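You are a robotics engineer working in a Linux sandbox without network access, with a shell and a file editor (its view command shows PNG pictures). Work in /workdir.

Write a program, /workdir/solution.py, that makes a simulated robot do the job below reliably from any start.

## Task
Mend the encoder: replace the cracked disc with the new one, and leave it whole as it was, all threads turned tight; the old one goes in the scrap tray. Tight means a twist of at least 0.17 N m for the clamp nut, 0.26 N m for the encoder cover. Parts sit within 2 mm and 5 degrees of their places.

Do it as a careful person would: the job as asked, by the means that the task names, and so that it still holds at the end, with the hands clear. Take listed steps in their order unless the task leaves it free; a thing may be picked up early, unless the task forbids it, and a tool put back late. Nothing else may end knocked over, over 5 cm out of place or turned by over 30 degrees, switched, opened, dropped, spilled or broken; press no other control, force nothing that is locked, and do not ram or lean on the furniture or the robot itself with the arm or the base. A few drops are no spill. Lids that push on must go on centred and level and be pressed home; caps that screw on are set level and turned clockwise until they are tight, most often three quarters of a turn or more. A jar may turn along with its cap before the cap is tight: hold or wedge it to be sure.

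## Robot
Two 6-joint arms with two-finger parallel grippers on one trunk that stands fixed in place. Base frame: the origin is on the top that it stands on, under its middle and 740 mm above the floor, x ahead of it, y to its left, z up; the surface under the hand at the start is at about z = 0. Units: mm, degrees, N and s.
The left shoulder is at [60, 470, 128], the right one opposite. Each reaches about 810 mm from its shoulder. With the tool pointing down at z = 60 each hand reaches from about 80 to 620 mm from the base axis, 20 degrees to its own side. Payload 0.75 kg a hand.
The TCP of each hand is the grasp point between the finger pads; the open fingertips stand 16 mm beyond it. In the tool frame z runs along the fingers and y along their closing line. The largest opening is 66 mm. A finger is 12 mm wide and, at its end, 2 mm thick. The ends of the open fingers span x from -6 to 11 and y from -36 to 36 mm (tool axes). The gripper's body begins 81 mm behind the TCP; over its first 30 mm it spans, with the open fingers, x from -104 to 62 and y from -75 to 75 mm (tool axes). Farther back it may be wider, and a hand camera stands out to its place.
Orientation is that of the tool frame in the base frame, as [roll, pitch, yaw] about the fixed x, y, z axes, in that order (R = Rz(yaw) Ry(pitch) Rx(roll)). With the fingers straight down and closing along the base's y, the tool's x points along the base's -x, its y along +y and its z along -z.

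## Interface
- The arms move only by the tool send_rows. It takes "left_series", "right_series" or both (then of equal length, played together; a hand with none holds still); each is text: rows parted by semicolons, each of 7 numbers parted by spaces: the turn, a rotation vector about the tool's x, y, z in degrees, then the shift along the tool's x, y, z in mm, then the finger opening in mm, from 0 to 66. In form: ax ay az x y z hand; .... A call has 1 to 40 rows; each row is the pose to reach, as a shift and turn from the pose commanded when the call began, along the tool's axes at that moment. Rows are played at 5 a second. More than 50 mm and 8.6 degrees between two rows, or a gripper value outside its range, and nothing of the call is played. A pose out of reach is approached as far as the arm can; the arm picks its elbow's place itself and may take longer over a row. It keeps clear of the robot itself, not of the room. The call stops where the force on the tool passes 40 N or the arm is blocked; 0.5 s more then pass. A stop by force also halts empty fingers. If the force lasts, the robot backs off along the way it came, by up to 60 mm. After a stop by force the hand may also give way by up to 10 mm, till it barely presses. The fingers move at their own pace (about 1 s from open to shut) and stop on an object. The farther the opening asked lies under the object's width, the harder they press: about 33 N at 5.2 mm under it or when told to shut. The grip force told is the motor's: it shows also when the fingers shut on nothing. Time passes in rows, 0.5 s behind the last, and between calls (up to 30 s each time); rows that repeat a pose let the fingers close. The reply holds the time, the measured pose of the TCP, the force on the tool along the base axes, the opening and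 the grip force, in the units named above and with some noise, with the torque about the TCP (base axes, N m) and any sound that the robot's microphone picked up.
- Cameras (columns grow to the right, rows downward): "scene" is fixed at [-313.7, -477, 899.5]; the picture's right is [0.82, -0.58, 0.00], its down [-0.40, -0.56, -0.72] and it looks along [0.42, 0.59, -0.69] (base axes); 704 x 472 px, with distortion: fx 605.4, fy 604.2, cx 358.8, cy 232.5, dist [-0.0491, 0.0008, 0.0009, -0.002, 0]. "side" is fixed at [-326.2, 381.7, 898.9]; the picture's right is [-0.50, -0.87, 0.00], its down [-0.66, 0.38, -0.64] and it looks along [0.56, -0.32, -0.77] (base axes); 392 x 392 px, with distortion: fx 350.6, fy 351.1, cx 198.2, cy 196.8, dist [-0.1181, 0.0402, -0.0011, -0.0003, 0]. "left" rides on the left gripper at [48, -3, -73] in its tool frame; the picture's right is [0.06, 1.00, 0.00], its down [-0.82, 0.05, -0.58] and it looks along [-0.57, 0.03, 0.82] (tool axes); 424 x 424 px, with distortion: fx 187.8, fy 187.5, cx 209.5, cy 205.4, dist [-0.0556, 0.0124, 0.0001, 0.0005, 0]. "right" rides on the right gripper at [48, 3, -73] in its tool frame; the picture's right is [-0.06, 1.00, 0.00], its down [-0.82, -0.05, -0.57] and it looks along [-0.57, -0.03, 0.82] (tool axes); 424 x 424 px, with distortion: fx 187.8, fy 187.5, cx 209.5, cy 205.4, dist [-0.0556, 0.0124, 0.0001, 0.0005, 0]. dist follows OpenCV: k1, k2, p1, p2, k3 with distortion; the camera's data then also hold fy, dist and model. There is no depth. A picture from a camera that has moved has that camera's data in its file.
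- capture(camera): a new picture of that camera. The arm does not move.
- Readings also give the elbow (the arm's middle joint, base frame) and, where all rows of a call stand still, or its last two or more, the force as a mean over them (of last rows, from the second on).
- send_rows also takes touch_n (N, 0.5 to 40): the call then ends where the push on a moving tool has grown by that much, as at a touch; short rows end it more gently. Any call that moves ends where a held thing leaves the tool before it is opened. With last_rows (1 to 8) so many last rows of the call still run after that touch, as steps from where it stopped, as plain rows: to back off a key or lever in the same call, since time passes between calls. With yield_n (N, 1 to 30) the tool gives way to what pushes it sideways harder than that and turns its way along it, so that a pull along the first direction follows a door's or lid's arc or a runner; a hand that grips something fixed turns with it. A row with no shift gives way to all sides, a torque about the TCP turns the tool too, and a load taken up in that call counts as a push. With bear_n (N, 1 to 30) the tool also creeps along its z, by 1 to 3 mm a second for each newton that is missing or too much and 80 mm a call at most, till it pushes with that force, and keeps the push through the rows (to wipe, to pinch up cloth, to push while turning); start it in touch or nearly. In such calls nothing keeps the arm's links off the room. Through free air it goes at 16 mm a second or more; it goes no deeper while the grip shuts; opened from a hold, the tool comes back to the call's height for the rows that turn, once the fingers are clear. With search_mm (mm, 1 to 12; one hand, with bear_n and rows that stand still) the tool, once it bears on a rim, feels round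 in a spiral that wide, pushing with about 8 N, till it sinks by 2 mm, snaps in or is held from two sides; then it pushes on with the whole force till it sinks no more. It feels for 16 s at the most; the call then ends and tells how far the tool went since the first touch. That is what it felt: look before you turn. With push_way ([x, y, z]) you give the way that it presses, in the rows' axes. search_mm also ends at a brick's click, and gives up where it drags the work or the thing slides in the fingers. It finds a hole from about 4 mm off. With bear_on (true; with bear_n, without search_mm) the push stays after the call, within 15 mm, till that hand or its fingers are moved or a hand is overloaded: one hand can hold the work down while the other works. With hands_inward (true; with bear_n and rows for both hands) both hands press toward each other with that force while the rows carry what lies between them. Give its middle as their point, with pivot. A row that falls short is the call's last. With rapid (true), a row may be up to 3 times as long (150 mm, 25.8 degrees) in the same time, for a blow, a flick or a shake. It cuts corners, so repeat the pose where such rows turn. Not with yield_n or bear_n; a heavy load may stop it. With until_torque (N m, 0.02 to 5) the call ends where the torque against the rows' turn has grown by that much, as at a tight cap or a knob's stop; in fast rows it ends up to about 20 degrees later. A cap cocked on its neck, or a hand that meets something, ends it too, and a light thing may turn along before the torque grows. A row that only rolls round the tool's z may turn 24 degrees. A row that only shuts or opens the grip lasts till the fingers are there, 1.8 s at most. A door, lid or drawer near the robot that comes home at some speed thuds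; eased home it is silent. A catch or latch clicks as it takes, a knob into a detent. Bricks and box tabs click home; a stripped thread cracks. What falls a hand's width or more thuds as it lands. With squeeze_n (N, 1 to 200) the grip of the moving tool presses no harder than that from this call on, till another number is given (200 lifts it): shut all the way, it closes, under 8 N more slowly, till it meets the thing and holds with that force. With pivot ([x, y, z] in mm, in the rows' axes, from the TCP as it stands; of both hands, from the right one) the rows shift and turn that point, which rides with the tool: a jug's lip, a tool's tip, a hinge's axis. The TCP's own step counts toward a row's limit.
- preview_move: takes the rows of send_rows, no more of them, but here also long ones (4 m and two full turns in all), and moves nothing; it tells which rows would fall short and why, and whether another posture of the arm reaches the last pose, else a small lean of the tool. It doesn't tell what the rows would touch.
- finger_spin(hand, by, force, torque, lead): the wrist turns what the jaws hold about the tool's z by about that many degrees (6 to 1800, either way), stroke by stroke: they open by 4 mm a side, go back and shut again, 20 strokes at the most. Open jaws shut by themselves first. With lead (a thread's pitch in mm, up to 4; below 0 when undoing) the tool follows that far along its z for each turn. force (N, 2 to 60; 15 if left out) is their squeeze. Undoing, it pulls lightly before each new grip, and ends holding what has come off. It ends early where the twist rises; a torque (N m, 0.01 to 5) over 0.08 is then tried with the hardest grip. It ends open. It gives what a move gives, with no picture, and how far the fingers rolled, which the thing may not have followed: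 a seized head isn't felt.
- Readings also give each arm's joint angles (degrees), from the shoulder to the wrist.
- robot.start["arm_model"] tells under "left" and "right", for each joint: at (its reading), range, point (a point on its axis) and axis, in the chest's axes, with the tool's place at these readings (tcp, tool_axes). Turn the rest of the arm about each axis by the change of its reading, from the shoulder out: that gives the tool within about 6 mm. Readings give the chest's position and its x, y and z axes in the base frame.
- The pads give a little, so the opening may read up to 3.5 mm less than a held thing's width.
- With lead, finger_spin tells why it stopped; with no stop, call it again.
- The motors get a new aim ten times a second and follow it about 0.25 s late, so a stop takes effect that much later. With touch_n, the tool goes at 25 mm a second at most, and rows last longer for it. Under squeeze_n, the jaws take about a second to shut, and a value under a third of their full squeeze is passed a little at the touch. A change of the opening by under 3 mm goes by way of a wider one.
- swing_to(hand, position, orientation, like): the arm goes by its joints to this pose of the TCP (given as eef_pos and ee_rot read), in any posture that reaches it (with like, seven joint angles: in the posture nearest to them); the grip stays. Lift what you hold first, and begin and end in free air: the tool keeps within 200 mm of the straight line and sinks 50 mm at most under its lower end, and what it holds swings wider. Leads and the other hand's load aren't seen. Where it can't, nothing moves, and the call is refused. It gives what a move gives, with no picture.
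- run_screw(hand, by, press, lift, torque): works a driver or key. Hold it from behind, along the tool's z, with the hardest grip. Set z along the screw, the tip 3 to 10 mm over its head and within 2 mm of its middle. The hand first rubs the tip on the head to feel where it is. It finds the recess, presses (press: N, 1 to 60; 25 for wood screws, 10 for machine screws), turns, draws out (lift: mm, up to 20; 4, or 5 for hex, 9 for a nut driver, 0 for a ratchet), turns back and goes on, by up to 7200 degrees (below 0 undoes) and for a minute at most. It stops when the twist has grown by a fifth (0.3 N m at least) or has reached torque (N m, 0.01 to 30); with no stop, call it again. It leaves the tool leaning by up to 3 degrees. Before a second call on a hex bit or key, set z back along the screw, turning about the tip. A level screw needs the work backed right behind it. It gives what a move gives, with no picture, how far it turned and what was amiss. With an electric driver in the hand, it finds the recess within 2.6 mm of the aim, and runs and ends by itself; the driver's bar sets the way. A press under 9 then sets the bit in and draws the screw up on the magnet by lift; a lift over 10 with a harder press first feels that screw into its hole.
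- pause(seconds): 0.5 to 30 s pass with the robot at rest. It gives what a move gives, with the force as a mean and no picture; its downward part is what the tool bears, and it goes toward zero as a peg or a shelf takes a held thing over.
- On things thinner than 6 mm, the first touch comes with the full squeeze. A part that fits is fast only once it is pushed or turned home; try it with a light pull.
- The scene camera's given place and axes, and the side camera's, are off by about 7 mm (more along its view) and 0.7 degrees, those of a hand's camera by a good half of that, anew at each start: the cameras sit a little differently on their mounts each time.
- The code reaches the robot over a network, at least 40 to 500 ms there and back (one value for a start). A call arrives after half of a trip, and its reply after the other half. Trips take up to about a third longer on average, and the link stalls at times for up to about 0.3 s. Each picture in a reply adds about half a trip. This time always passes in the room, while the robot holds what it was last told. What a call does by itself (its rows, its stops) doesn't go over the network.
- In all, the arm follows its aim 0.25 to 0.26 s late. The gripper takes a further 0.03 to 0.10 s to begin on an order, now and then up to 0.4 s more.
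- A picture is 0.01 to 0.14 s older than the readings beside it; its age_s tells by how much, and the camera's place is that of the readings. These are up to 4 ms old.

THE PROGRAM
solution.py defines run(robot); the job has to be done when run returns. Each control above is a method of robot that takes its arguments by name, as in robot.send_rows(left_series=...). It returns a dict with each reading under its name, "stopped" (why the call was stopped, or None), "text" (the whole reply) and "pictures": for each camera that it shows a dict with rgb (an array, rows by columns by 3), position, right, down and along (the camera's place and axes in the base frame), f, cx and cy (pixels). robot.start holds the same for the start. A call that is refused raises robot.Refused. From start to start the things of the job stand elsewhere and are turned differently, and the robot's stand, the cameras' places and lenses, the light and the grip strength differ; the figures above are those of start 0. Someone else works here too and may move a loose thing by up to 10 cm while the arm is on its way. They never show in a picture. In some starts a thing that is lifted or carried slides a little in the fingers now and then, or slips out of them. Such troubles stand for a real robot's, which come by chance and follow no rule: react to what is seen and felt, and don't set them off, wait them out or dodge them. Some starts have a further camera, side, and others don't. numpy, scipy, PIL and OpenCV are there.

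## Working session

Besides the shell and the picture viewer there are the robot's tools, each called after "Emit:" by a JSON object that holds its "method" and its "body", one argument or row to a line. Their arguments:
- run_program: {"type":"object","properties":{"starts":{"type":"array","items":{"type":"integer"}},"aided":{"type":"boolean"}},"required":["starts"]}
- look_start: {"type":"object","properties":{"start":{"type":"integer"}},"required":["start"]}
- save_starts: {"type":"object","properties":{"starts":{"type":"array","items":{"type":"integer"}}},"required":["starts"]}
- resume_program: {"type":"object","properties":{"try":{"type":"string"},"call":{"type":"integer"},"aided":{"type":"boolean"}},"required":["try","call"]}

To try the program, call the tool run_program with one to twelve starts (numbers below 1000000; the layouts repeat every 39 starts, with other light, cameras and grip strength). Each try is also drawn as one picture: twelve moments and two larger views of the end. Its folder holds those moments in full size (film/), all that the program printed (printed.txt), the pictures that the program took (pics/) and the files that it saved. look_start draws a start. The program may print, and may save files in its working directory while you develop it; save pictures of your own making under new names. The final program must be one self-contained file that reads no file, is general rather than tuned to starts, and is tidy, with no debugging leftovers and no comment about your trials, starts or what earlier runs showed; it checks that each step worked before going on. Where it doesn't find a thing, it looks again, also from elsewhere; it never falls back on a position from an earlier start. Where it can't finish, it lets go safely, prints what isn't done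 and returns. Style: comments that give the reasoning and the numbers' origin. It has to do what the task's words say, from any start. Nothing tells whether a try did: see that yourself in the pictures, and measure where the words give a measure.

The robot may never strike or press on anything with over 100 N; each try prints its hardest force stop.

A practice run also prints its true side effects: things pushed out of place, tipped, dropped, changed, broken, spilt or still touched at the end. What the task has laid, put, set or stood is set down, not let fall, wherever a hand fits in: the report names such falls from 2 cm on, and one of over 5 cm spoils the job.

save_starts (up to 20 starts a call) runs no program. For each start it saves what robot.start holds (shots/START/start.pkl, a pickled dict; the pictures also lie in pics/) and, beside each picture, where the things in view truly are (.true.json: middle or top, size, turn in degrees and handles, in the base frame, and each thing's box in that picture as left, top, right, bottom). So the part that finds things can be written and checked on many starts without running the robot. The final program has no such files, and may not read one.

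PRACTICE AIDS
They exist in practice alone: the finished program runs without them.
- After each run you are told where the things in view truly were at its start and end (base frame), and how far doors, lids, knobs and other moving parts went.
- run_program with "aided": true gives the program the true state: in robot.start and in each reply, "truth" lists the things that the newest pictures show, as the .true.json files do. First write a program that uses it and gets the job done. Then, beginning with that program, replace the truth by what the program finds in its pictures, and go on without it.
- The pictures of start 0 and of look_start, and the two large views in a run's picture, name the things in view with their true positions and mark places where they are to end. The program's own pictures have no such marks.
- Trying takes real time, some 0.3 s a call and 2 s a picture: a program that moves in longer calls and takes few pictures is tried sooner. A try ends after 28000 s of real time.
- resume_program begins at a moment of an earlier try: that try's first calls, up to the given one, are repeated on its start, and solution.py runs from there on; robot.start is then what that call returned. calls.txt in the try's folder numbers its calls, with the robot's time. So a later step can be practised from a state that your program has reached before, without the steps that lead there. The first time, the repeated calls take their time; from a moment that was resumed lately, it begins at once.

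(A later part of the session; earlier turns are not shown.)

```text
truly, at the start (base frame, mm): new disc middle [222.0, 56.0, 13.0], turned -78.0 degrees; encoder cover middle [175.0, 140.0, 82.0], turned -90.0 degrees; encoder scrap top [215.0, -90.0, 4.0], turned -90.0 degrees; leaflet middle [439.0, 228.0, 133.0], turned -98.0 degrees; disc carrier middle [145.0, 340.0, 11.0], turned -90.0 degrees; card tray left back ear middle [234.0, -558.0, 2.0], turned to 0.0 degrees (shut 90.0, open 0.0); card tray left inner wall middle [145.0, -488.0, 2.0], turned to 0.0 degrees (shut 90.0, open 0.0); leaflet middle [474.0, -680.0, 133.0], turned -90.0 degrees; card tray left wall top middle [145.0, -520.0, 2.0], turned to 0.0 degrees (shut 90.0, open 0.0); card tray left outer wall middle [145.0, -552.0, 2.0], turned to 0.0 degrees (shut 90.0, open 0.0); card tray back wall middle [236.0, -680.0, 2.0], turned to 0.0 degrees (shut 90.0, open 0.0); card tray middle [145.0, -680.0, 2.0], turned -90.0 degrees; blue impeller middle [50.0, -320.0, 23.0], turned -79.0 degrees; red impeller middle [320.0, -770.0, 23.0], turned -90.0 degrees; scrap tray middle [215.0, -90.0, 12.0], turned -90.0 degrees
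truly, at the end (base frame, mm): new disc middle [222.0, 56.0, 13.0], turned -78.0 degrees; clamp nut middle [70.0, 303.0, 10.0], turned 97.0 degrees; encoder cover middle [240.0, 239.0, 34.0], turned -145.0 degrees; cracked disc middle [175.0, 140.0, 76.0], turned -90.0 degrees; encoder scrap top [215.0, -90.0, 4.0], turned -90.0 degrees; disc carrier middle [145.0, 340.0, 11.0], turned -90.0 degrees; leaflet middle [483.0, 227.0, 133.0], turned -91.0 degrees; card tray left back ear middle [234.0, -558.0, 2.0], turned to 0.0 degrees (shut 90.0, open 0.0); card tray left inner wall middle [145.0, -488.0, 2.0], turned to 0.0 degrees (shut 90.0, open 0.0); leaflet middle [474.0, -680.0, 133.0], turned -90.0 degrees; card tray left wall top middle [145.0, -520.0, 2.0], turned to 0.0 degrees (shut 90.0, open 0.0); scrap tray middle [215.0, -90.0, 12.0], turned -90.0 degrees; card tray left outer wall middle [145.0, -552.0, 2.0], turned to 0.0 degrees (shut 90.0, open 0.0); card tray back wall middle [236.0, -680.0, 2.0], turned to 0.0 degrees (shut 90.0, open 0.0); card tray middle [145.0, -680.0, 2.0], turned -90.0 degrees; blue impeller middle [50.0, -320.0, 23.0], turned -79.0 degrees
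truly, parts that move: card tray left back ear turns from 90 (shut) to 0 (open) degrees: 0 at the start, 0 to 0 on the way, 0 at the end; card tray left inner wall turns from 90 (shut) to 0 (open) degrees: 0 at the start, 0 to 0 on the way, 0 at the end; card tray left wall top turns from 90 (shut) to 0 (open) degrees: 0 at the start, 0 to 0 on the way, 0 at the end; card tray left outer wall turns from 90 (shut) to 0 (open) degrees: 0 at the start, 0 to 0 on the way, 0 at the end; card tray back wall turns from 90 (shut) to 0 (open) degrees: 0 at the start, 0 to 0 on the way, 0 at the end
Mishap: the cover slipped out of the fingers.
DROPPED encoder cover [261.0, 303.0, 28.0] 0 109.0
DROPPED encoder cover [240.0, 239.0, 34.0] 118 -145.0
DROPPED clamp nut [120.0, 292.0, 10.0] 180 -45.0
Mishap: the clamp nut is no longer where it was.
Mishap: the clamp nut is no longer where it was.
Mishap: the clamp nut is no longer where it was.
Mishap: the clamp nut is no longer where it was.
Mishap: the clamp nut is no longer where it was.
Mishap: the clamp nut is no longer where it was.
Mishap: the arm was held up: stopped in row 2 (left hand): the force on the tool passed its limit at 47 N (the readings are from after the stop); the commanded pose is now the measured one.
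Mishap: the clamp nut is no longer where it was.
FAILED fetch clamp nut
calls 356 pics 79 time 637.8 cpu 17

start 6: the program ran to its end; ended at 579 s after 273 calls; force stops 0; side effects: encoder cover on the floor; picture: runs/032_start6/film.png
truly, at the start (base frame, mm): new disc middle [190.0, 371.0, 17.0], turned 167.0 degrees; encoder cover middle [175.0, 140.0, 82.0], turned -90.0 degrees; encoder scrap top [215.0, -90.0, 4.0], turned -90.0 degrees; card tray left back ear middle [234.0, -558.0, 2.0], turned to 0.0 degrees (shut 90.0, open 0.0); disc carrier middle [217.0, 393.0, 11.0], turned -64.0 degrees; card tray left inner wall middle [145.0, -488.0, 2.0], turned to 0.0 degrees (shut 90.0, open 0.0); leaflet middle [474.0, -680.0, 133.0], turned -90.0 degrees; card tray left wall top middle [145.0, -520.0, 2.0], turned to 0.0 degrees (shut 90.0, open 0.0); card tray left outer wall middle [145.0, -552.0, 2.0], turned to 0.0 degrees (shut 90.0, open 0.0); card tray back wall middle [236.0, -680.0, 2.0], turned to 0.0 degrees (shut 90.0, open 0.0); card tray middle [145.0, -680.0, 2.0], turned -90.0 degrees; blue impeller middle [50.0, -320.0, 23.0], turned -79.0 degrees; red impeller middle [320.0, -770.0, 23.0], turned -90.0 degrees; leaflet middle [401.0, 87.0, 133.0], turned -95.0 degrees
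truly, at the end (base frame, mm): new disc middle [190.0, 371.0, 17.0], turned 167.0 degrees; clamp nut middle [184.0, 225.0, 11.0], turned -125.0 degrees; encoder cover middle [-508.0, 81.0, -706.0], turned -55.0 degrees; cracked disc middle [175.0, 140.0, 76.0], turned -90.0 degrees; encoder scrap top [215.0, -90.0, 4.0], turned -90.0 degrees; disc carrier middle [217.0, 393.0, 11.0], turned -64.0 degrees; leaflet middle [402.0, 87.0, 133.0], turned -95.0 degrees; scrap tray middle [215.0, -90.0, 12.0], turned -90.0 degrees; card tray left back ear middle [234.0, -558.0, 2.0], turned to 0.0 degrees (shut 90.0, open 0.0); card tray left inner wall middle [145.0, -488.0, 2.0], turned to 0.0 degrees (shut 90.0, open 0.0); leaflet middle [474.0, -680.0, 133.0], turned -90.0 degrees; card tray left wall top middle [145.0, -520.0, 2.0], turned to 0.0 degrees (shut 90.0, open 0.0); card tray left outer wall middle [145.0, -552.0, 2.0], turned to 0.0 degrees (shut 90.0, open 0.0); card tray back wall middle [236.0, -680.0, 2.0], turned to 0.0 degrees (shut 90.0, open 0.0); card tray middle [145.0, -680.0, 2.0], turned -90.0 degrees; blue impeller middle [50.0, -320.0, 23.0], turned -79.0 degrees
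truly, parts that move: card tray left back ear turns from 90 (shut) to 0 (open) degrees: 0 at the start, 0 to 0 on the way, 0 at the end; card tray left inner wall turns from 90 (shut) to 0 (open) degrees: 0 at the start, 0 to 0 on the way, 0 at the end; card tray left wall top turns from 90 (shut) to 0 (open) degrees: 0 at the start, 0 to 0 on the way, 0 at the end; card tray left outer wall turns from 90 (shut) to 0 (open) degrees: 0 at the start, 0 to 0 on the way, 0 at the end; card tray back wall turns from 90 (shut) to 0 (open) degrees: 0 at the start, 0 to 0 on the way, 0 at the end
DROPPED encoder cover [32.0, 819.0, -701.0] 93 118.0
DROPPED clamp nut [184.0, 225.0, 11.0] 58 -125.0
Mishap: the clamp nut is no longer where it was.
Mishap: the clamp nut is no longer where it was.
Mishap: the clamp nut is no longer where it was.
Mishap: the clamp nut is no longer where it was.
Mishap: the clamp nut is no longer where it was.
Mishap: the clamp nut is no longer where it was.
Mishap: the clamp nut is no longer where it was.
Mishap: the clamp nut is no longer where it was.
FAILED fetch clamp nut
calls 273 pics 73 time 578.3 cpu 25

start 7: the program ran to its end; ended at 232 s after 136 calls; force stops 0; side effects: none; picture: runs/032_start7/film.png
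truly, at the start (base frame, mm): new disc middle [232.0, 418.0, 8.0], turned -12.0 degrees; encoder cover middle [175.0, 190.0, 82.0], turned -90.0 degrees; encoder scrap top [215.0, -40.0, 4.0], turned -90.0 degrees; leaflet middle [430.0, 284.0, 133.0], turned -84.0 degrees; card tray left back ear middle [234.0, -508.0, 2.0], turned to 0.0 degrees (shut 90.0, open 0.0); leaflet middle [474.0, -630.0, 133.0], turned -90.0 degrees; card tray left wall top middle [145.0, -470.0, 2.0], turned to 0.0 degrees (shut 90.0, open 0.0); card tray left inner wall middle [145.0, -438.0, 2.0], turned to 0.0 degrees (shut 90.0, open 0.0); card tray left outer wall middle [145.0, -502.0, 2.0], turned to 0.0 degrees (shut 90.0, open 0.0); card tray back wall middle [236.0, -630.0, 2.0], turned to 0.0 degrees (shut 90.0, open 0.0); disc carrier middle [145.0, 390.0, 11.0], turned -90.0 degrees; card tray middle [145.0, -630.0, 2.0], turned -90.0 degrees; red impeller middle [320.0, -720.0, 23.0], turned -90.0 degrees; card tray right back ear middle [234.0, -752.0, 2.0], turned to 0.0 degrees (shut 90.0, open 0.0); card tray front wall middle [54.0, -630.0, 2.0], turned to 0.0 degrees (shut 90.0, open 0.0); blue impeller middle [50.0, -270.0, 23.0], turned -79.0 degrees
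truly, at the end (base frame, mm): new disc middle [232.0, 418.0, 8.0], turned -12.0 degrees; clamp nut middle [175.0, 190.0, 93.0], turned -90.0 degrees; encoder cover middle [31.0, 229.0, 28.0], turned -108.0 degrees; cracked disc middle [175.0, 190.0, 76.0], turned -90.0 degrees; encoder scrap top [215.0, -40.0, 4.0], turned -90.0 degrees; disc carrier middle [145.0, 390.0, 11.0], turned -90.0 degrees; card tray left back ear middle [234.0, -508.0, 2.0], turned to 0.0 degrees (shut 90.0, open 0.0); leaflet middle [474.0, -630.0, 133.0], turned -90.0 degrees; scrap tray middle [215.0, -40.0, 12.0], turned -90.0 degrees; card tray left wall top middle [145.0, -470.0, 2.0], turned to 0.0 degrees (shut 90.0, open 0.0); card tray left inner wall middle [145.0, -438.0, 2.0], turned to 0.0 degrees (shut 90.0, open 0.0); card tray left outer wall middle [145.0, -502.0, 2.0], turned to 0.0 degrees (shut 90.0, open 0.0); card tray back wall middle [236.0, -630.0, 2.0], turned to 0.0 degrees (shut 90.0, open 0.0); card tray middle [145.0, -630.0, 2.0], turned -90.0 degrees; leaflet middle [430.0, 284.0, 133.0], turned -84.0 degrees; red impeller middle [320.0, -720.0, 23.0], turned -90.0 degrees
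truly, parts that move: card tray left back ear turns from 90 (shut) to 0 (open) degrees: 0 at the start, 0 to 0 on the way, 0 at the end; card tray left wall top turns from 90 (shut) to 0 (open) degrees: 0 at the start, 0 to 0 on the way, 0 at the end; card tray left inner wall turns from 90 (shut) to 0 (open) degrees: 0 at the start, 0 to 0 on the way, 0 at the end; card tray left outer wall turns from 90 (shut) to 0 (open) degrees: 0 at the start, 0 to 0 on the way, 0 at the end; card tray back wall turns from 90 (shut) to 0 (open) degrees: 0 at the start, 0 to 0 on the way, 0 at the end; card tray right back ear turns from 90 (shut) to 0 (open) degrees: 0 at the start, 0 to 0 on the way, 0 at the end; card tray front wall turns from 90 (shut) to 0 (open) degrees: 0 at the start, 0 to 0 on the way, 0 at the end
DROPPED encoder cover [32.0, 273.0, 28.0] 0 -123.0
DROPPED encoder cover [21.0, 195.0, 28.0] 0 -109.0
^^^^^^^^^^
  File "solution.py", line 1536, in attempt
    step(*parts)
    ~~~~^^^^^^^^
  File "solution.py", line 1653, in g
    return f(self, *a)
  File "solution.py", line 1369, in set_aside
    return self.set_down(part, frame, roll, way * rest)
           ~~~~~~~~~~~~~^^^^^^^^^^^^^^^^^^^^^^^^^^^^^^^
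  File "solution.py", line 1653, in g
    return f(self, *a)
  File "solution.py", line 1341, in set_down
    scene.see_held(arm.look())
    ~~~~~~~~~~~~~~^^^^^^^^^^^^
  File "solution.py", line 1662, in see_held
    n, k = len(_LOG), len(_FITS); r = _sh(self, view, *a)
                                      ~~~^^^^^^^^^^^^^^^^
  File "solution.py", line 1006, in see_held
    changes = [(slide, swing) for slide in np.arange(0, part.height - part.grip + TIP, 9)
                                                        ^^^^^^^^^^^
AttributeError: 'NoneType' object has no attribute 'height'

calls 136 pics 39 time 231.0 cpu 8

start 8: the program ran to its end; ended at 104 s after 64 calls; force stops 0; side effects: encoder cover on the floor; picture: runs/032_start8/film.png
truly, at the start (base frame, mm): new disc middle [59.0, 242.0, 8.0], turned -97.0 degrees; encoder cover middle [125.0, 140.0, 82.0], turned -90.0 degrees; encoder scrap top [165.0, -90.0, 4.0], turned -90.0 degrees; leaflet middle [299.0, 249.0, 133.0], turned -90.0 degrees; leaflet middle [424.0, -680.0, 133.0], turned -90.0 degrees; card tray left back ear middle [184.0, -558.0, 2.0], turned to 0.0 degrees (shut 90.0, open 0.0); card tray left outer wall middle [95.0, -552.0, 2.0], turned to 0.0 degrees (shut 90.0, open 0.0); card tray back wall middle [186.0, -680.0, 2.0], turned to 0.0 degrees (shut 90.0, open 0.0); disc carrier middle [95.0, 340.0, 11.0], turned -90.0 degrees; red impeller middle [270.0, -770.0, 23.0], turned -90.0 degrees; card tray middle [95.0, -680.0, 2.0], turned -90.0 degrees; card tray left front ear middle [6.0, -558.0, 2.0], turned to 0.0 degrees (shut 90.0, open 0.0)
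truly, at the end (base frame, mm): new disc middle [41.0, 267.0, 8.0], turned -128.0 degrees; clamp nut middle [125.0, 140.0, 93.0], turned -90.0 degrees; encoder cover middle [-311.0, -81.0, -706.0], turned 8.0 degrees; cracked disc middle [125.0, 140.0, 76.0], turned -90.0 degrees; encoder scrap top [165.0, -90.0, 4.0], turned -90.0 degrees; leaflet middle [299.0, 249.0, 133.0], turned -90.0 degrees; disc carrier middle [97.0, 345.0, 11.0], turned -91.0 degrees; scrap tray middle [165.0, -90.0, 12.0], turned -90.0 degrees; leaflet middle [424.0, -680.0, 133.0], turned -90.0 degrees; card tray left back ear middle [184.0, -558.0, 2.0], turned to 0.0 degrees (shut 90.0, open 0.0); card tray left outer wall middle [95.0, -552.0, 2.0], turned to 0.0 degrees (shut 90.0, open 0.0); card tray back wall middle [186.0, -680.0, 2.0], turned to 0.0 degrees (shut 90.0, open 0.0); red impeller middle [270.0, -770.0, 23.0], turned -90.0 degrees; card tray middle [95.0, -680.0, 2.0], turned -90.0 degrees; card tray left front ear middle [6.0, -558.0, 2.0], turned to 0.0 degrees (shut 90.0, open 0.0)
truly, parts that move: card tray left back ear turns from 90 (shut) to 0 (open) degrees: 0 at the start, 0 to 0 on the way, 0 at the end; card tray left outer wall turns from 90 (shut) to 0 (open) degrees: 0 at the start, 0 to 0 on the way, 0 at the end; card tray back wall turns from 90 (shut) to 0 (open) degrees: 0 at the start, 0 to 0 on the way, 0 at the end; card tray left front ear turns from 90 (shut) to 0 (open) degrees: 0 at the start, 0 to 0 on the way, 0 at the end
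DROPPED encoder cover [-299.0, -50.0, -706.0] 118 45.0
File "solution.py", line 1627, in move
    n = _N['call']; _move(self, goal, within)
                    ~~~~~^^^^^^^^^^^^^^^^^^^^
  File "solution.py", line 701, in move
    stopped = self.go(goal)
  File "solution.py", line 688, in go
    return self.send(as_series(steps + 2 * steps[-1:], self.opening),
           ~~~~~~~~~^^^^^^^^^^^^^^^^^^^^^^^^^^^^^^^^^^^^^^^^^^^^^^^^^
                     commands[-1] - start, **stops)["stopped"]
                     ^^^^^^^^^^^^^^^^^^^^^^^^^^^^^^
  File "solution.py", line 643, in send
    reply = self.robot.send_rows(left_series=series, **stops)
  File "solution.py", line 1605, in g
    r = f(**kw)
           ~~~~~~~~~~~~^^
Refused: row 9 steps farther than a row can; nothing moved

calls 64 pics 16 time 103.5 cpu 6

start 9: the program ran to its end; ended at 1216 s after 552 calls; force stops 0; side effects: encoder nut on the floor; picture: runs/032_start9/film.png
truly, at the start (base frame, mm): new disc middle [-6.0, 344.0, 8.0], turned 3.0 degrees; encoder cover middle [175.0, 140.0, 82.0], turned -90.0 degrees; encoder scrap top [215.0, -90.0, 4.0], turned -90.0 degrees; leaflet middle [417.0, 233.0, 133.0], turned -102.0 degrees; card tray left back ear middle [234.0, -558.0, 2.0], turned to 0.0 degrees (shut 90.0, open 0.0); card tray left inner wall middle [145.0, -488.0, 2.0], turned to 0.0 degrees (shut 90.0, open 0.0); leaflet middle [474.0, -680.0, 133.0], turned -90.0 degrees; card tray left wall top middle [145.0, -520.0, 2.0], turned to 0.0 degrees (shut 90.0, open 0.0); card tray left outer wall middle [145.0, -552.0, 2.0], turned to 0.0 degrees (shut 90.0, open 0.0); card tray back wall middle [236.0, -680.0, 2.0], turned to 0.0 degrees (shut 90.0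, open 0.0); disc carrier middle [69.0, 358.0, 11.0], turned -58.0 degrees; card tray middle [145.0, -680.0, 2.0], turned -90.0 degrees; blue impeller middle [50.0, -320.0, 23.0], turned -79.0 degrees; red impeller middle [320.0, -770.0, 23.0], turned -90.0 degrees
truly, at the end (base frame, mm): new disc middle [-6.0, 344.0, 8.0], turned 3.0 degrees; encoder cover middle [328.0, 416.0, 34.0], turned 21.0 degrees; cracked disc middle [175.0, 140.0, 76.0], turned -90.0 degrees; encoder scrap top [215.0, -90.0, 4.0], turned -90.0 degrees; scrap tray middle [215.0, -90.0, 12.0], turned -90.0 degrees; card tray left back ear middle [234.0, -558.0, 2.0], turned to 0.0 degrees (shut 90.0, open 0.0); blue impeller middle [50.0, -320.0, 23.0], turned -79.0 degrees; card tray left inner wall middle [145.0, -488.0, 2.0], turned to 0.0 degrees (shut 90.0, open 0.0); leaflet middle [474.0, -680.0, 133.0], turned -90.0 degrees; card tray left wall top middle [145.0, -520.0, 2.0], turned to 0.0 degrees (shut 90.0, open 0.0); card tray left outer wall middle [145.0, -552.0, 2.0], turned to 0.0 degrees (shut 90.0, open 0.0); leaflet middle [417.0, 232.0, 133.0], turned -103.0 degrees; card tray back wall middle [236.0, -680.0, 2.0], turned to 0.0 degrees (shut 90.0, open 0.0); card tray middle [145.0, -680.0, 2.0], turned -90.0 degrees; disc carrier middle [69.0, 358.0, 11.0], turned -58.0 degrees; red impeller middle [320.0, -770.0, 23.0], turned -90.0 degrees
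truly, parts that move: card tray left back ear turns from 90 (shut) to 0 (open) degrees: 0 at the start, 0 to 0 on the way, 0 at the end; card tray left inner wall turns from 90 (shut) to 0 (open) degrees: 0 at the start, 0 to 0 on the way, 0 at the end; card tray left wall top turns from 90 (shut) to 0 (open) degrees: 0 at the start, 0 to 0 on the way, 0 at the end; card tray left outer wall turns from 90 (shut) to 0 (open) degrees: 0 at the start, 0 to 0 on the way, 0 at the end; card tray back wall turns from 90 (shut) to 0 (open) degrees: 0 at the start, 0 to 0 on the way, 0 at the end
DROPPED encoder cover [328.0, 416.0, 34.0] 118 21.0
DROPPED clamp nut [-2469.0, 216.0, -727.0] 90 -153.0
Mishap: the hand can't get at the clamp nut.
Mishap: the clamp nut is not to be seen.
Mishap: the clamp nut is not to be seen.
Mishap: the clamp nut is not to be seen.
Mishap: the clamp nut is not to be seen.
Mishap: the clamp nut is not to be seen.
Mishap: the clamp nut is not to be seen.
Mishap: the clamp nut is not to be seen.
FAILED fetch clamp nut
calls 552 pics 199 time 1215.4 cpu 114

start 13: the program ran to its end; ended at 652 s after 425 calls; force stops 7, the hardest at 53 N; side effects: encoder cover on the floor; picture: runs/032_start13/film.png
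truly, at the start (base frame, mm): new disc middle [173.0, 290.0, 12.0], turned 76.0 degrees; encoder cover middle [175.0, 140.0, 82.0], turned -90.0 degrees; encoder scrap top [215.0, -90.0, 4.0], turned -90.0 degrees; leaflet middle [458.0, 267.0, 133.0], turned -92.0 degrees; card tray left back ear middle [234.0, -558.0, 2.0], turned to 0.0 degrees (shut 90.0, open 0.0); disc carrier middle [149.0, 347.0, 11.0], turned -74.0 degrees; card tray left inner wall middle [145.0, -488.0, 2.0], turned to 0.0 degrees (shut 90.0, open 0.0); leaflet middle [474.0, -680.0, 133.0], turned -90.0 degrees; card tray left wall top middle [145.0, -520.0, 2.0], turned to 0.0 degrees (shut 90.0, open 0.0); card tray left outer wall middle [145.0, -552.0, 2.0], turned to 0.0 degrees (shut 90.0, open 0.0); card tray back wall middle [236.0, -680.0, 2.0], turned to 0.0 degrees (shut 90.0, open 0.0); card tray middle [145.0, -680.0, 2.0], turned -90.0 degrees; blue impeller middle [50.0, -320.0, 23.0], turned -79.0 degrees; red impeller middle [320.0, -770.0, 23.0], turned -90.0 degrees
truly, at the end (base frame, mm): new disc middle [173.0, 290.0, 12.0], turned 76.0 degrees; clamp nut middle [280.0, 246.0, 10.0], turned 55.0 degrees; encoder cover middle [192.0, -65.0, -706.0], turned -103.0 degrees; cracked disc middle [175.0, 140.0, 76.0], turned -90.0 degrees; encoder scrap top [215.0, -90.0, 4.0], turned -90.0 degrees; disc carrier middle [149.0, 347.0, 11.0], turned -74.0 degrees; leaflet middle [465.0, 267.0, 133.0], turned -91.0 degrees; card tray left back ear middle [234.0, -558.0, 2.0], turned to 0.0 degrees (shut 90.0, open 0.0); scrap tray middle [215.0, -90.0, 12.0], turned -90.0 degrees; card tray left inner wall middle [145.0, -488.0, 2.0], turned to 0.0 degrees (shut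 90.0, open 0.0); leaflet middle [474.0, -680.0, 133.0], turned -90.0 degrees; card tray left wall top middle [145.0, -520.0, 2.0], turned to 0.0 degrees (shut 90.0, open 0.0); card tray left outer wall middle [145.0, -552.0, 2.0], turned to 0.0 degrees (shut 90.0, open 0.0); card tray back wall middle [236.0, -680.0, 2.0], turned to 0.0 degrees (shut 90.0, open 0.0); card tray middle [145.0, -680.0, 2.0], turned -90.0 degrees; blue impeller middle [50.0, -320.0, 23.0], turned -79.0 degrees
truly, parts that move: card tray left back ear turns from 90 (shut) to 0 (open) degrees: 0 at the start, 0 to 0 on the way, 0 at the end; card tray left inner wall turns from 90 (shut) to 0 (open) degrees: 0 at the start, 0 to 0 on the way, 0 at the end; card tray left wall top turns from 90 (shut) to 0 (open) degrees: 0 at the start, 0 to 0 on the way, 0 at the end; card tray left outer wall turns from 90 (shut) to 0 (open) degrees: 0 at the start, 0 to 0 on the way, 0 at the end; card tray back wall turns from 90 (shut) to 0 (open) degrees: 0 at the start, 0 to 0 on the way, 0 at the end
DROPPED encoder cover [268.0, -39.0, -706.0] 118 -137.0
DROPPED clamp nut [257.0, 103.0, 10.0] 180 -72.0
Mishap: the arm was held up: stopped in row 3 (left hand): the force on the tool passed its limit at 43 N (the readings are from after the stop); the commanded pose is now the measured one.
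Mishap: the clamp nut is no longer where it was.
Mishap: the clamp nut is no longer where it was.
DROPPED clamp nut [280.0, 246.0, 10.0] 180 55.0
Mishap: the arm was held up: stopped in row 2 (left hand): the force on the tool passed its limit at 50 N (the readings are from after the stop); the commanded pose is now the measured one.
Mishap: the clamp nut is no longer where it was.
Mishap: the arm was held up: stopped in row 2 (left hand): the force on the tool passed its limit at 51 N (the readings are from after the stop); the commanded pose is now the measured one.
Mishap: the clamp nut is no longer where it was.
Mishap: the arm was held up: stopped in row 2 (left hand): the force on the tool passed its limit at 53 N (the readings are from after the stop); the commanded pose is now the measured one.
Mishap: the arm was held up: stopped in row 3 (left hand): the force on the tool passed its limit at 41 N (the readings are from after the stop); the commanded pose is now the measured one.
Mishap: the arm was held up: stopped in row 3 (left hand): the force on the tool passed its limit at 45 N (the readings are from after the stop); the commanded pose is now the measured one.
Mishap: the arm was held up: stopped in row 3 (left hand): the force on the tool passed its limit at 46 N (the readings are from after the stop); the commanded pose is now the measured one.
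FAILED fetch clamp nut
calls 425 pics 89 time 651.6 cpu 20

start 14: the program ran to its end; ended at 116 s after 62 calls; force stops 0; side effects: encoder cover on the floor; picture: runs/032_start14/film.png
truly, at the start (base frame, mm): new disc middle [208.0, 423.0, 12.0], turned -165.0 degrees; encoder cover middle [175.0, 140.0, 82.0], turned -90.0 degrees; encoder scrap top [215.0, -90.0, 4.0], turned -90.0 degrees; leaflet middle [382.0, 250.0, 133.0], turned -88.0 degrees; card tray left back ear middle [234.0, -558.0, 2.0], turned to 0.0 degrees (shut 90.0, open 0.0); disc carrier middle [196.0, 362.0, 11.0], turned -69.0 degrees; card tray left inner wall middle [145.0, -488.0, 2.0], turned to 0.0 degrees (shut 90.0, open 0.0); leaflet middle [474.0, -680.0, 133.0], turned -90.0 degrees; card tray left wall top middle [145.0, -520.0, 2.0], turned to 0.0 degrees (shut 90.0, open 0.0); card tray left outer wall middle [145.0, -552.0, 2.0], turned to 0.0 degrees (shut 90.0, open 0.0); card tray back wall middle [236.0, -680.0, 2.0], turned to 0.0 degrees (shut 90.0, open 0.0); card tray middle [145.0, -680.0, 2.0], turned -90.0 degrees; blue impeller middle [50.0, -320.0, 23.0], turned -79.0 degrees; red impeller middle [320.0, -770.0, 23.0], turned -90.0 degrees
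truly, at the end (base frame, mm): new disc middle [208.0, 423.0, 12.0], turned -165.0 degrees; clamp nut middle [175.0, 140.0, 93.0], turned -90.0 degrees; encoder cover middle [-177.0, 8.0, -706.0], turned -14.0 degrees; cracked disc middle [175.0, 140.0, 76.0], turned -90.0 degrees; encoder scrap top [215.0, -90.0, 4.0], turned -90.0 degrees; leaflet middle [382.0, 250.0, 133.0], turned -88.0 degrees; disc carrier middle [196.0, 362.0, 11.0], turned -69.0 degrees; scrap tray middle [215.0, -90.0, 12.0], turned -90.0 degrees; card tray left back ear middle [234.0, -558.0, 2.0], turned to 0.0 degrees (shut 90.0, open 0.0); card tray left inner wall middle [145.0, -488.0, 2.0], turned to 0.0 degrees (shut 90.0, open 0.0); leaflet middle [474.0, -680.0, 133.0], turned -90.0 degrees; card tray left wall top middle [145.0, -520.0, 2.0], turned to 0.0 degrees (shut 90.0, open 0.0); card tray left outer wall middle [145.0, -552.0, 2.0], turned to 0.0 degrees (shut 90.0, open 0.0); card tray back wall middle [236.0, -680.0, 2.0], turned to 0.0 degrees (shut 90.0, open 0.0); card tray middle [145.0, -680.0, 2.0], turned -90.0 degrees; blue impeller middle [50.0, -320.0, 23.0], turned -79.0 degrees
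truly, parts that move: card tray left back ear turns from 90 (shut) to 0 (open) degrees: 0 at the start, 0 to 0 on the way, 0 at the end; card tray left inner wall turns from 90 (shut) to 0 (open) degrees: 0 at the start, 0 to 0 on the way, 0 at the end; card tray left wall top turns from 90 (shut) to 0 (open) degrees: 0 at the start, 0 to 0 on the way, 0 at the end; card tray left outer wall turns from 90 (shut) to 0 (open) degrees: 0 at the start, 0 to 0 on the way, 0 at the end; card tray back wall turns from 90 (shut) to 0 (open) degrees: 0 at the start, 0 to 0 on the way, 0 at the end
DROPPED encoder cover [-235.0, -91.0, -706.0] 118 163.0
ile "solution.py", line 1627, in move
    n = _N['call']; _move(self, goal, within)
                    ~~~~~^^^^^^^^^^^^^^^^^^^^
  File "solution.py", line 701, in move
    stopped = self.go(goal)
  File "solution.py", line 688, in go
    return self.send(as_series(steps + 2 * steps[-1:], self.opening),
           ~~~~~~~~~^^^^^^^^^^^^^^^^^^^^^^^^^^^^^^^^^^^^^^^^^^^^^^^^^
                     commands[-1] - start, **stops)["stopped"]
                     ^^^^^^^^^^^^^^^^^^^^^^^^^^^^^^
  File "solution.py", line 643, in send
    reply = self.robot.send_rows(left_series=series, **stops)
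  File "solution.py", line 1605, in g
    r = f(**kw)
           ~~~~~~~~~~~~^^
Refused: row 10 steps farther than a row can; nothing moved

calls 62 pics 16 time 115.0 cpu 6

start 20: the program ran to its end; ended at 1531 s after 806 calls; force stops 0; side effects: encoder cover on the floor; picture: runs/032_start20/film.png
truly, at the start (base frame, mm): new disc middle [149.0, 53.0, 12.0], turned 88.0 degrees; encoder cover middle [175.0, 140.0, 82.0], turned -90.0 degrees; encoder scrap top [215.0, -90.0, 4.0], turned -90.0 degrees; leaflet middle [451.0, 191.0, 133.0], turned -81.0 degrees; card tray left back ear middle [234.0, -558.0, 2.0], turned to 0.0 degrees (shut 90.0, open 0.0); card tray left inner wall middle [145.0, -488.0, 2.0], turned to 0.0 degrees (shut 90.0, open 0.0); leaflet middle [474.0, -680.0, 133.0], turned -90.0 degrees; card tray left wall top middle [145.0, -520.0, 2.0], turned to 0.0 degrees (shut 90.0, open 0.0); card tray left outer wall middle [145.0, -552.0, 2.0], turned to 0.0 degrees (shut 90.0, open 0.0); disc carrier middle [145.0, 340.0, 11.0], turned -90.0 degrees; card tray back wall middle [236.0, -680.0, 2.0], turned to 0.0 degrees (shut 90.0, open 0.0); card tray middle [145.0, -680.0, 2.0], turned -90.0 degrees; blue impeller middle [50.0, -320.0, 23.0], turned -79.0 degrees; red impeller middle [320.0, -770.0, 23.0], turned -90.0 degrees
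truly, at the end (base frame, mm): new disc middle [149.0, 53.0, 12.0], turned 88.0 degrees; clamp nut middle [197.0, 226.0, 11.0], turned -21.0 degrees; encoder cover middle [-187.0, 261.0, -712.0], turned -96.0 degrees; cracked disc middle [175.0, 140.0, 76.0], turned -90.0 degrees; encoder scrap top [215.0, -90.0, 4.0], turned -90.0 degrees; scrap tray middle [215.0, -90.0, 12.0], turned -90.0 degrees; card tray left back ear middle [234.0, -558.0, 2.0], turned to 0.0 degrees (shut 90.0, open 0.0); leaflet middle [451.0, 191.0, 133.0], turned -81.0 degrees; card tray left inner wall middle [145.0, -488.0, 2.0], turned to 0.0 degrees (shut 90.0, open 0.0); leaflet middle [474.0, -680.0, 133.0], turned -90.0 degrees; card tray left wall top middle [145.0, -520.0, 2.0], turned to 0.0 degrees (shut 90.0, open 0.0); blue impeller middle [50.0, -320.0, 23.0], turned -79.0 degrees; card tray left outer wall middle [145.0, -552.0, 2.0], turned to 0.0 degrees (shut 90.0, open 0.0); card tray back wall middle [236.0, -680.0, 2.0], turned to 0.0 degrees (shut 90.0, open 0.0); disc carrier middle [145.0, 340.0, 11.0], turned -90.0 degrees; card tray middle [145.0, -680.0, 2.0], turned -90.0 degrees
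truly, parts that move: card tray left back ear turns from 90 (shut) to 0 (open) degrees: 0 at the start, 0 to 0 on the way, 0 at the end; card tray left inner wall turns from 90 (shut) to 0 (open) degrees: 0 at the start, 0 to 0 on the way, 0 at the end; card tray left wall top turns from 90 (shut) to 0 (open) degrees: 0 at the start, 0 to 0 on the way, 0 at the end; card tray left outer wall turns from 90 (shut) to 0 (open) degrees: 0 at the start, 0 to 0 on the way, 0 at the end; card tray back wall turns from 90 (shut) to 0 (open) degrees: 0 at the start, 0 to 0 on the way, 0 at the end
DROPPED encoder cover [9.0, 187.0, 28.0] 0 142.0
DROPPED encoder cover [-187.0, 261.0, -712.0] 0 -96.0
Mishap: the cover is not to be seen.
Mishap: the cover is not to be seen.
Mishap: the cover is not to be seen.
Mishap: the cover is not to be seen.
Mishap: the cover is not to be seen.
Mishap: the cover is not to be seen.
Mishap: the cover is not to be seen.
Mishap: the cover is not to be seen.
FAILED fetch encoder cover
DROPPED clamp nut [197.0, 226.0, 11.0] 58 -21.0
Mishap: the hand can't get at the clamp nut.
Mishap: the clamp nut is no longer where it was.
Mishap: the clamp nut is no longer where it was.
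Mishap: the clamp nut is not to be seen.
Mishap: the clamp nut is not to be seen.
Mishap: the clamp nut is no longer where it was.
Mishap: the clamp nut is not to be seen.
Mishap: the clamp nut is not to be seen.
FAILED fetch clamp nut
calls 806 pics 305 time 1531.2 cpu 119

start 24: the program ran to its end; ended at 325 s after 189 calls; force stops 0; side effects: encoder nut on the floor; picture: runs/032_start24/film.png
truly, at the start (base frame, mm): new disc middle [54.0, 242.0, 8.0], turned -157.0 degrees; encoder cover middle [175.0, 140.0, 82.0], turned -90.0 degrees; encoder scrap top [215.0, -90.0, 4.0], turned -90.0 degrees; card tray left back ear middle [234.0, -558.0, 2.0], turned to 0.0 degrees (shut 90.0, open 0.0); card tray left inner wall middle [145.0, -488.0, 2.0], turned to 0.0 degrees (shut 90.0, open 0.0); leaflet middle [474.0, -680.0, 133.0], turned -90.0 degrees; card tray left wall top middle [145.0, -520.0, 2.0], turned to 0.0 degrees (shut 90.0, open 0.0); card tray left outer wall middle [145.0, -552.0, 2.0], turned to 0.0 degrees (shut 90.0, open 0.0); card tray back wall middle [236.0, -680.0, 2.0], turned to 0.0 degrees (shut 90.0, open 0.0); disc carrier middle [145.0, 340.0, 11.0], turned -90.0 degrees; card tray middle [145.0, -680.0, 2.0], turned -90.0 degrees; red impeller middle [320.0, -770.0, 23.0], turned -90.0 degrees; leaflet middle [446.0, 131.0, 133.0], turned -86.0 degrees
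truly, at the end (base frame, mm): new disc middle [54.0, 242.0, 8.0], turned -157.0 degrees; encoder cover middle [302.0, -90.0, 34.0], turned -53.0 degrees; cracked disc middle [175.0, 140.0, 76.0], turned -89.0 degrees; encoder scrap top [209.0, -127.0, 4.0], turned -95.0 degrees; disc carrier middle [145.0, 340.0, 11.0], turned -90.0 degrees; leaflet middle [452.0, 130.0, 133.0], turned -87.0 degrees; scrap tray middle [209.0, -127.0, 12.0], turned -95.0 degrees; card tray left back ear middle [234.0, -558.0, 2.0], turned to 0.0 degrees (shut 90.0, open 0.0); card tray left inner wall middle [145.0, -488.0, 2.0], turned to 0.0 degrees (shut 90.0, open 0.0); leaflet middle [474.0, -680.0, 133.0], turned -90.0 degrees; card tray left wall top middle [145.0, -520.0, 2.0], turned to 0.0 degrees (shut 90.0, open 0.0); card tray left outer wall middle [145.0, -552.0, 2.0], turned to 0.0 degrees (shut 90.0, open 0.0); card tray back wall middle [236.0, -680.0, 2.0], turned to 0.0 degrees (shut 90.0, open 0.0); card tray middle [145.0, -680.0, 2.0], turned -90.0 degrees; red impeller middle [320.0, -770.0, 23.0], turned -90.0 degrees
truly, parts that move: card tray left back ear turns from 90 (shut) to 0 (open) degrees: 0 at the start, 0 to 0 on the way, 0 at the end; card tray left inner wall turns from 90 (shut) to 0 (open) degrees: 0 at the start, 0 to 0 on the way, 0 at the end; card tray left wall top turns from 90 (shut) to 0 (open) degrees: 0 at the start, 0 to 0 on the way, 0 at the end; card tray left outer wall turns from 90 (shut) to 0 (open) degrees: 0 at the start, 0 to 0 on the way, 0 at the end; card tray back wall turns from 90 (shut) to 0 (open) degrees: 0 at the start, 0 to 0 on the way, 0 at the end
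Mishap: the cover slipped out of the fingers.
DROPPED encoder cover [267.0, 263.0, 28.0] 0 -156.0
DROPPED encoder cover [302.0, -90.0, 34.0] 118 -53.0
DROPPED clamp nut [-1847.0, -72.0, -730.0] 180 -27.0
ile "solution.py", line 1627, in move
    n = _N['call']; _move(self, goal, within)
                    ~~~~~^^^^^^^^^^^^^^^^^^^^
  File "solution.py", line 701, in move
    stopped = self.go(goal)
  File "solution.py", line 688, in go
    return self.send(as_series(steps + 2 * steps[-1:], self.opening),
           ~~~~~~~~~^^^^^^^^^^^^^^^^^^^^^^^^^^^^^^^^^^^^^^^^^^^^^^^^^
                     commands[-1] - start, **stops)["stopped"]
                     ^^^^^^^^^^^^^^^^^^^^^^^^^^^^^^
  File "solution.py", line 643, in send
    reply = self.robot.send_rows(left_series=series, **stops)
  File "solution.py", line 1605, in g
    r = f(**kw)
           ~~~~~~~~~~~~^^
Refused: row 12 steps farther than a row can; nothing moved

calls 189 pics 41 time 324.6 cpu 8
```

```bash
cd /workdir; for r in 032_start32 032_start1 032_start24 032_start7; do for n in $(grep -n "slipped out" runs/$r/log.txt | cut -d: -f1); do echo "## $r"; sed -n "$((n-30)),$((n+3))p" runs/$r/log.txt | grep -E "^c[0-9]|===|truth enc|>>>" | sed -E 's/ q6.*Mz [-0-9.]+//; s/\[[^]]*\] +\[/[/' | cut -c1-130 | tail -14; done; done
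```

```text
## 032_start32
c51 t95.7 grip_fitted/close_on/send n3 [119.6, 138.8, 108.6] w 47.2 32.5  
   truth encoder cover [125.0, 140.0, 87.0] tilt 0 yaw 27.0
c52 t99.5 unscrew/roll/send n15 [120.0, 139.1, 109.6] w 47.2 32.4  
   truth encoder cover [125.0, 142.0, 90.0] tilt 0 yaw 28.0
c53 t101.2 unscrew/go/send n4 [119.4, 140.8, 112.8] w 47.2 32.7  
=== lift cover [ 0.   0.  48.5] (call 53)
   truth encoder cover [125.0, 142.0, 104.0] tilt 0 yaw 28.0
c54 t103.0 lift/go/send n5 [119.4, 140.7, 126.5] w 47.2 33.3  
   truth encoder cover [125.0, 140.0, 87.0] tilt 0 yaw 32.0
c55 t105.3 move/go/send n6 [119.0, 139.8, 196.7] w 0.0 23.4 stopped in row 6 (left hand): the held thing left the tool; the comman
>>> Mishap: the cover slipped out of the fingers.
=== back_off (call 55)
c56 t106.7 back_off/open/send n2 [119.1, 139.4, 196.6] w 16.0 0.0  
=== fetch cover (call 56)
## 032_start32
=== unscrew cover (call 60)
c61 t114.4 surround_fitted/open/send n2 [118.9, 141.3, 171.5] w 63.5 0.1  
c62 t116.8 travel/roll/send n8 [118.7, 142.0, 171.4] w 63.5 0.1  
c63 t118.5 move/go/send n4 [118.9, 138.4, 150.5] w 63.5 0.0  
c65 t123.5 lower/go/send n18 [-0.460 -0.214 -1.665 2.500 -4.688 45.995 63.400] {'touch_n': 8} [119.5, 138.2, 103.2] w 63.5 0.0  
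c67 t125.5 move/go/send n3 [119.2, 138.6, 105.1] w 63.5 0.1  
c68 t126.9 move/go/send n3 [120.9, 140.4, 107.7] w 63.5 0.1  
c69 t128.7 grip_fitted/close_on/send n3 [119.0, 139.4, 107.9] w 47.2 32.6  
   truth encoder cover [125.0, 140.0, 86.0] tilt 0 yaw -2.0
c70 t132.7 unscrew/roll/send n15 [86.9, 126.5, 115.8] w 0.0 25.8 stopped in row 15 (left hand): the held thing left the tool; the 
>>> Mishap: the cover slipped out of the fingers.
=== back_off (call 70)
   truth encoder cover [125.0, 140.0, 86.0] tilt 0 yaw -1.0
c71 t134.1 back_off/open/send n2 [87.0, 126.0, 115.8] w 16.0 0.0  
## 032_start1
c50 t87.5 grip_fitted/close_on/send n3 [174.6, 137.9, 103.7] w 47.0 33.0  
   truth encoder cover [175.0, 141.0, 87.0] tilt 1 yaw 23.0
c51 t91.2 unscrew/roll/send n15 [173.2, 138.1, 104.9] w 47.0 32.8  
   truth encoder cover [178.0, 142.0, 92.0] tilt 0 yaw 24.0
c52 t92.7 unscrew/go/send n4 [175.7, 139.1, 109.5] w 47.0 33.0  
=== lift cover [ 0.   0.  48.5] (call 52)
   truth encoder cover [177.0, 144.0, 103.0] tilt 0 yaw 24.0
c53 t94.5 lift/go/send n5 [175.3, 141.0, 121.2] w 47.0 32.9  
   truth encoder cover [175.0, 140.0, 87.0] tilt 0 yaw 31.0
c54 t96.7 move/go/send n6 [175.2, 142.5, 190.6] w 0.0 24.7 stopped in row 6 (left hand): the held thing left the tool; the command
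>>> Mishap: the cover slipped out of the fingers.
=== back_off (call 54)
c55 t98.0 back_off/open/send n2 [175.2, 142.5, 190.6] w 15.9 0.0  
=== fetch cover (call 55)
## 032_start24
c45 t76.1 grip_fitted/close_on/send n3 [171.8, 133.9, 103.6] w 47.2 33.3  
   truth encoder cover [175.0, 140.0, 87.0] tilt 0 yaw 21.0
c46 t79.7 unscrew/roll/send n15 [171.6, 133.8, 104.4] w 47.2 33.3  
   truth encoder cover [174.0, 140.0, 90.0] tilt 1 yaw 21.0
c47 t81.1 unscrew/go/send n4 [171.2, 133.9, 107.4] w 47.2 32.9  
=== lift cover [ 0.   0.  48.5] (call 47)
   truth encoder cover [174.0, 140.0, 104.0] tilt 1 yaw 21.0
c48 t82.7 lift/go/send n5 [171.1, 133.8, 121.7] w 47.2 32.8  
   truth encoder cover [175.0, 140.0, 87.0] tilt 0 yaw 30.0
c49 t85.2 move/go/send n6 [171.0, 133.8, 188.5] w 0.0 25.3 stopped in row 6 (left hand): the held thing left the tool; the command
>>> Mishap: the cover slipped out of the fingers.
=== back_off (call 49)
c50 t86.4 back_off/open/send n2 [171.3, 133.9, 188.5] w 16.0 0.0  
=== fetch cover (call 50)
```

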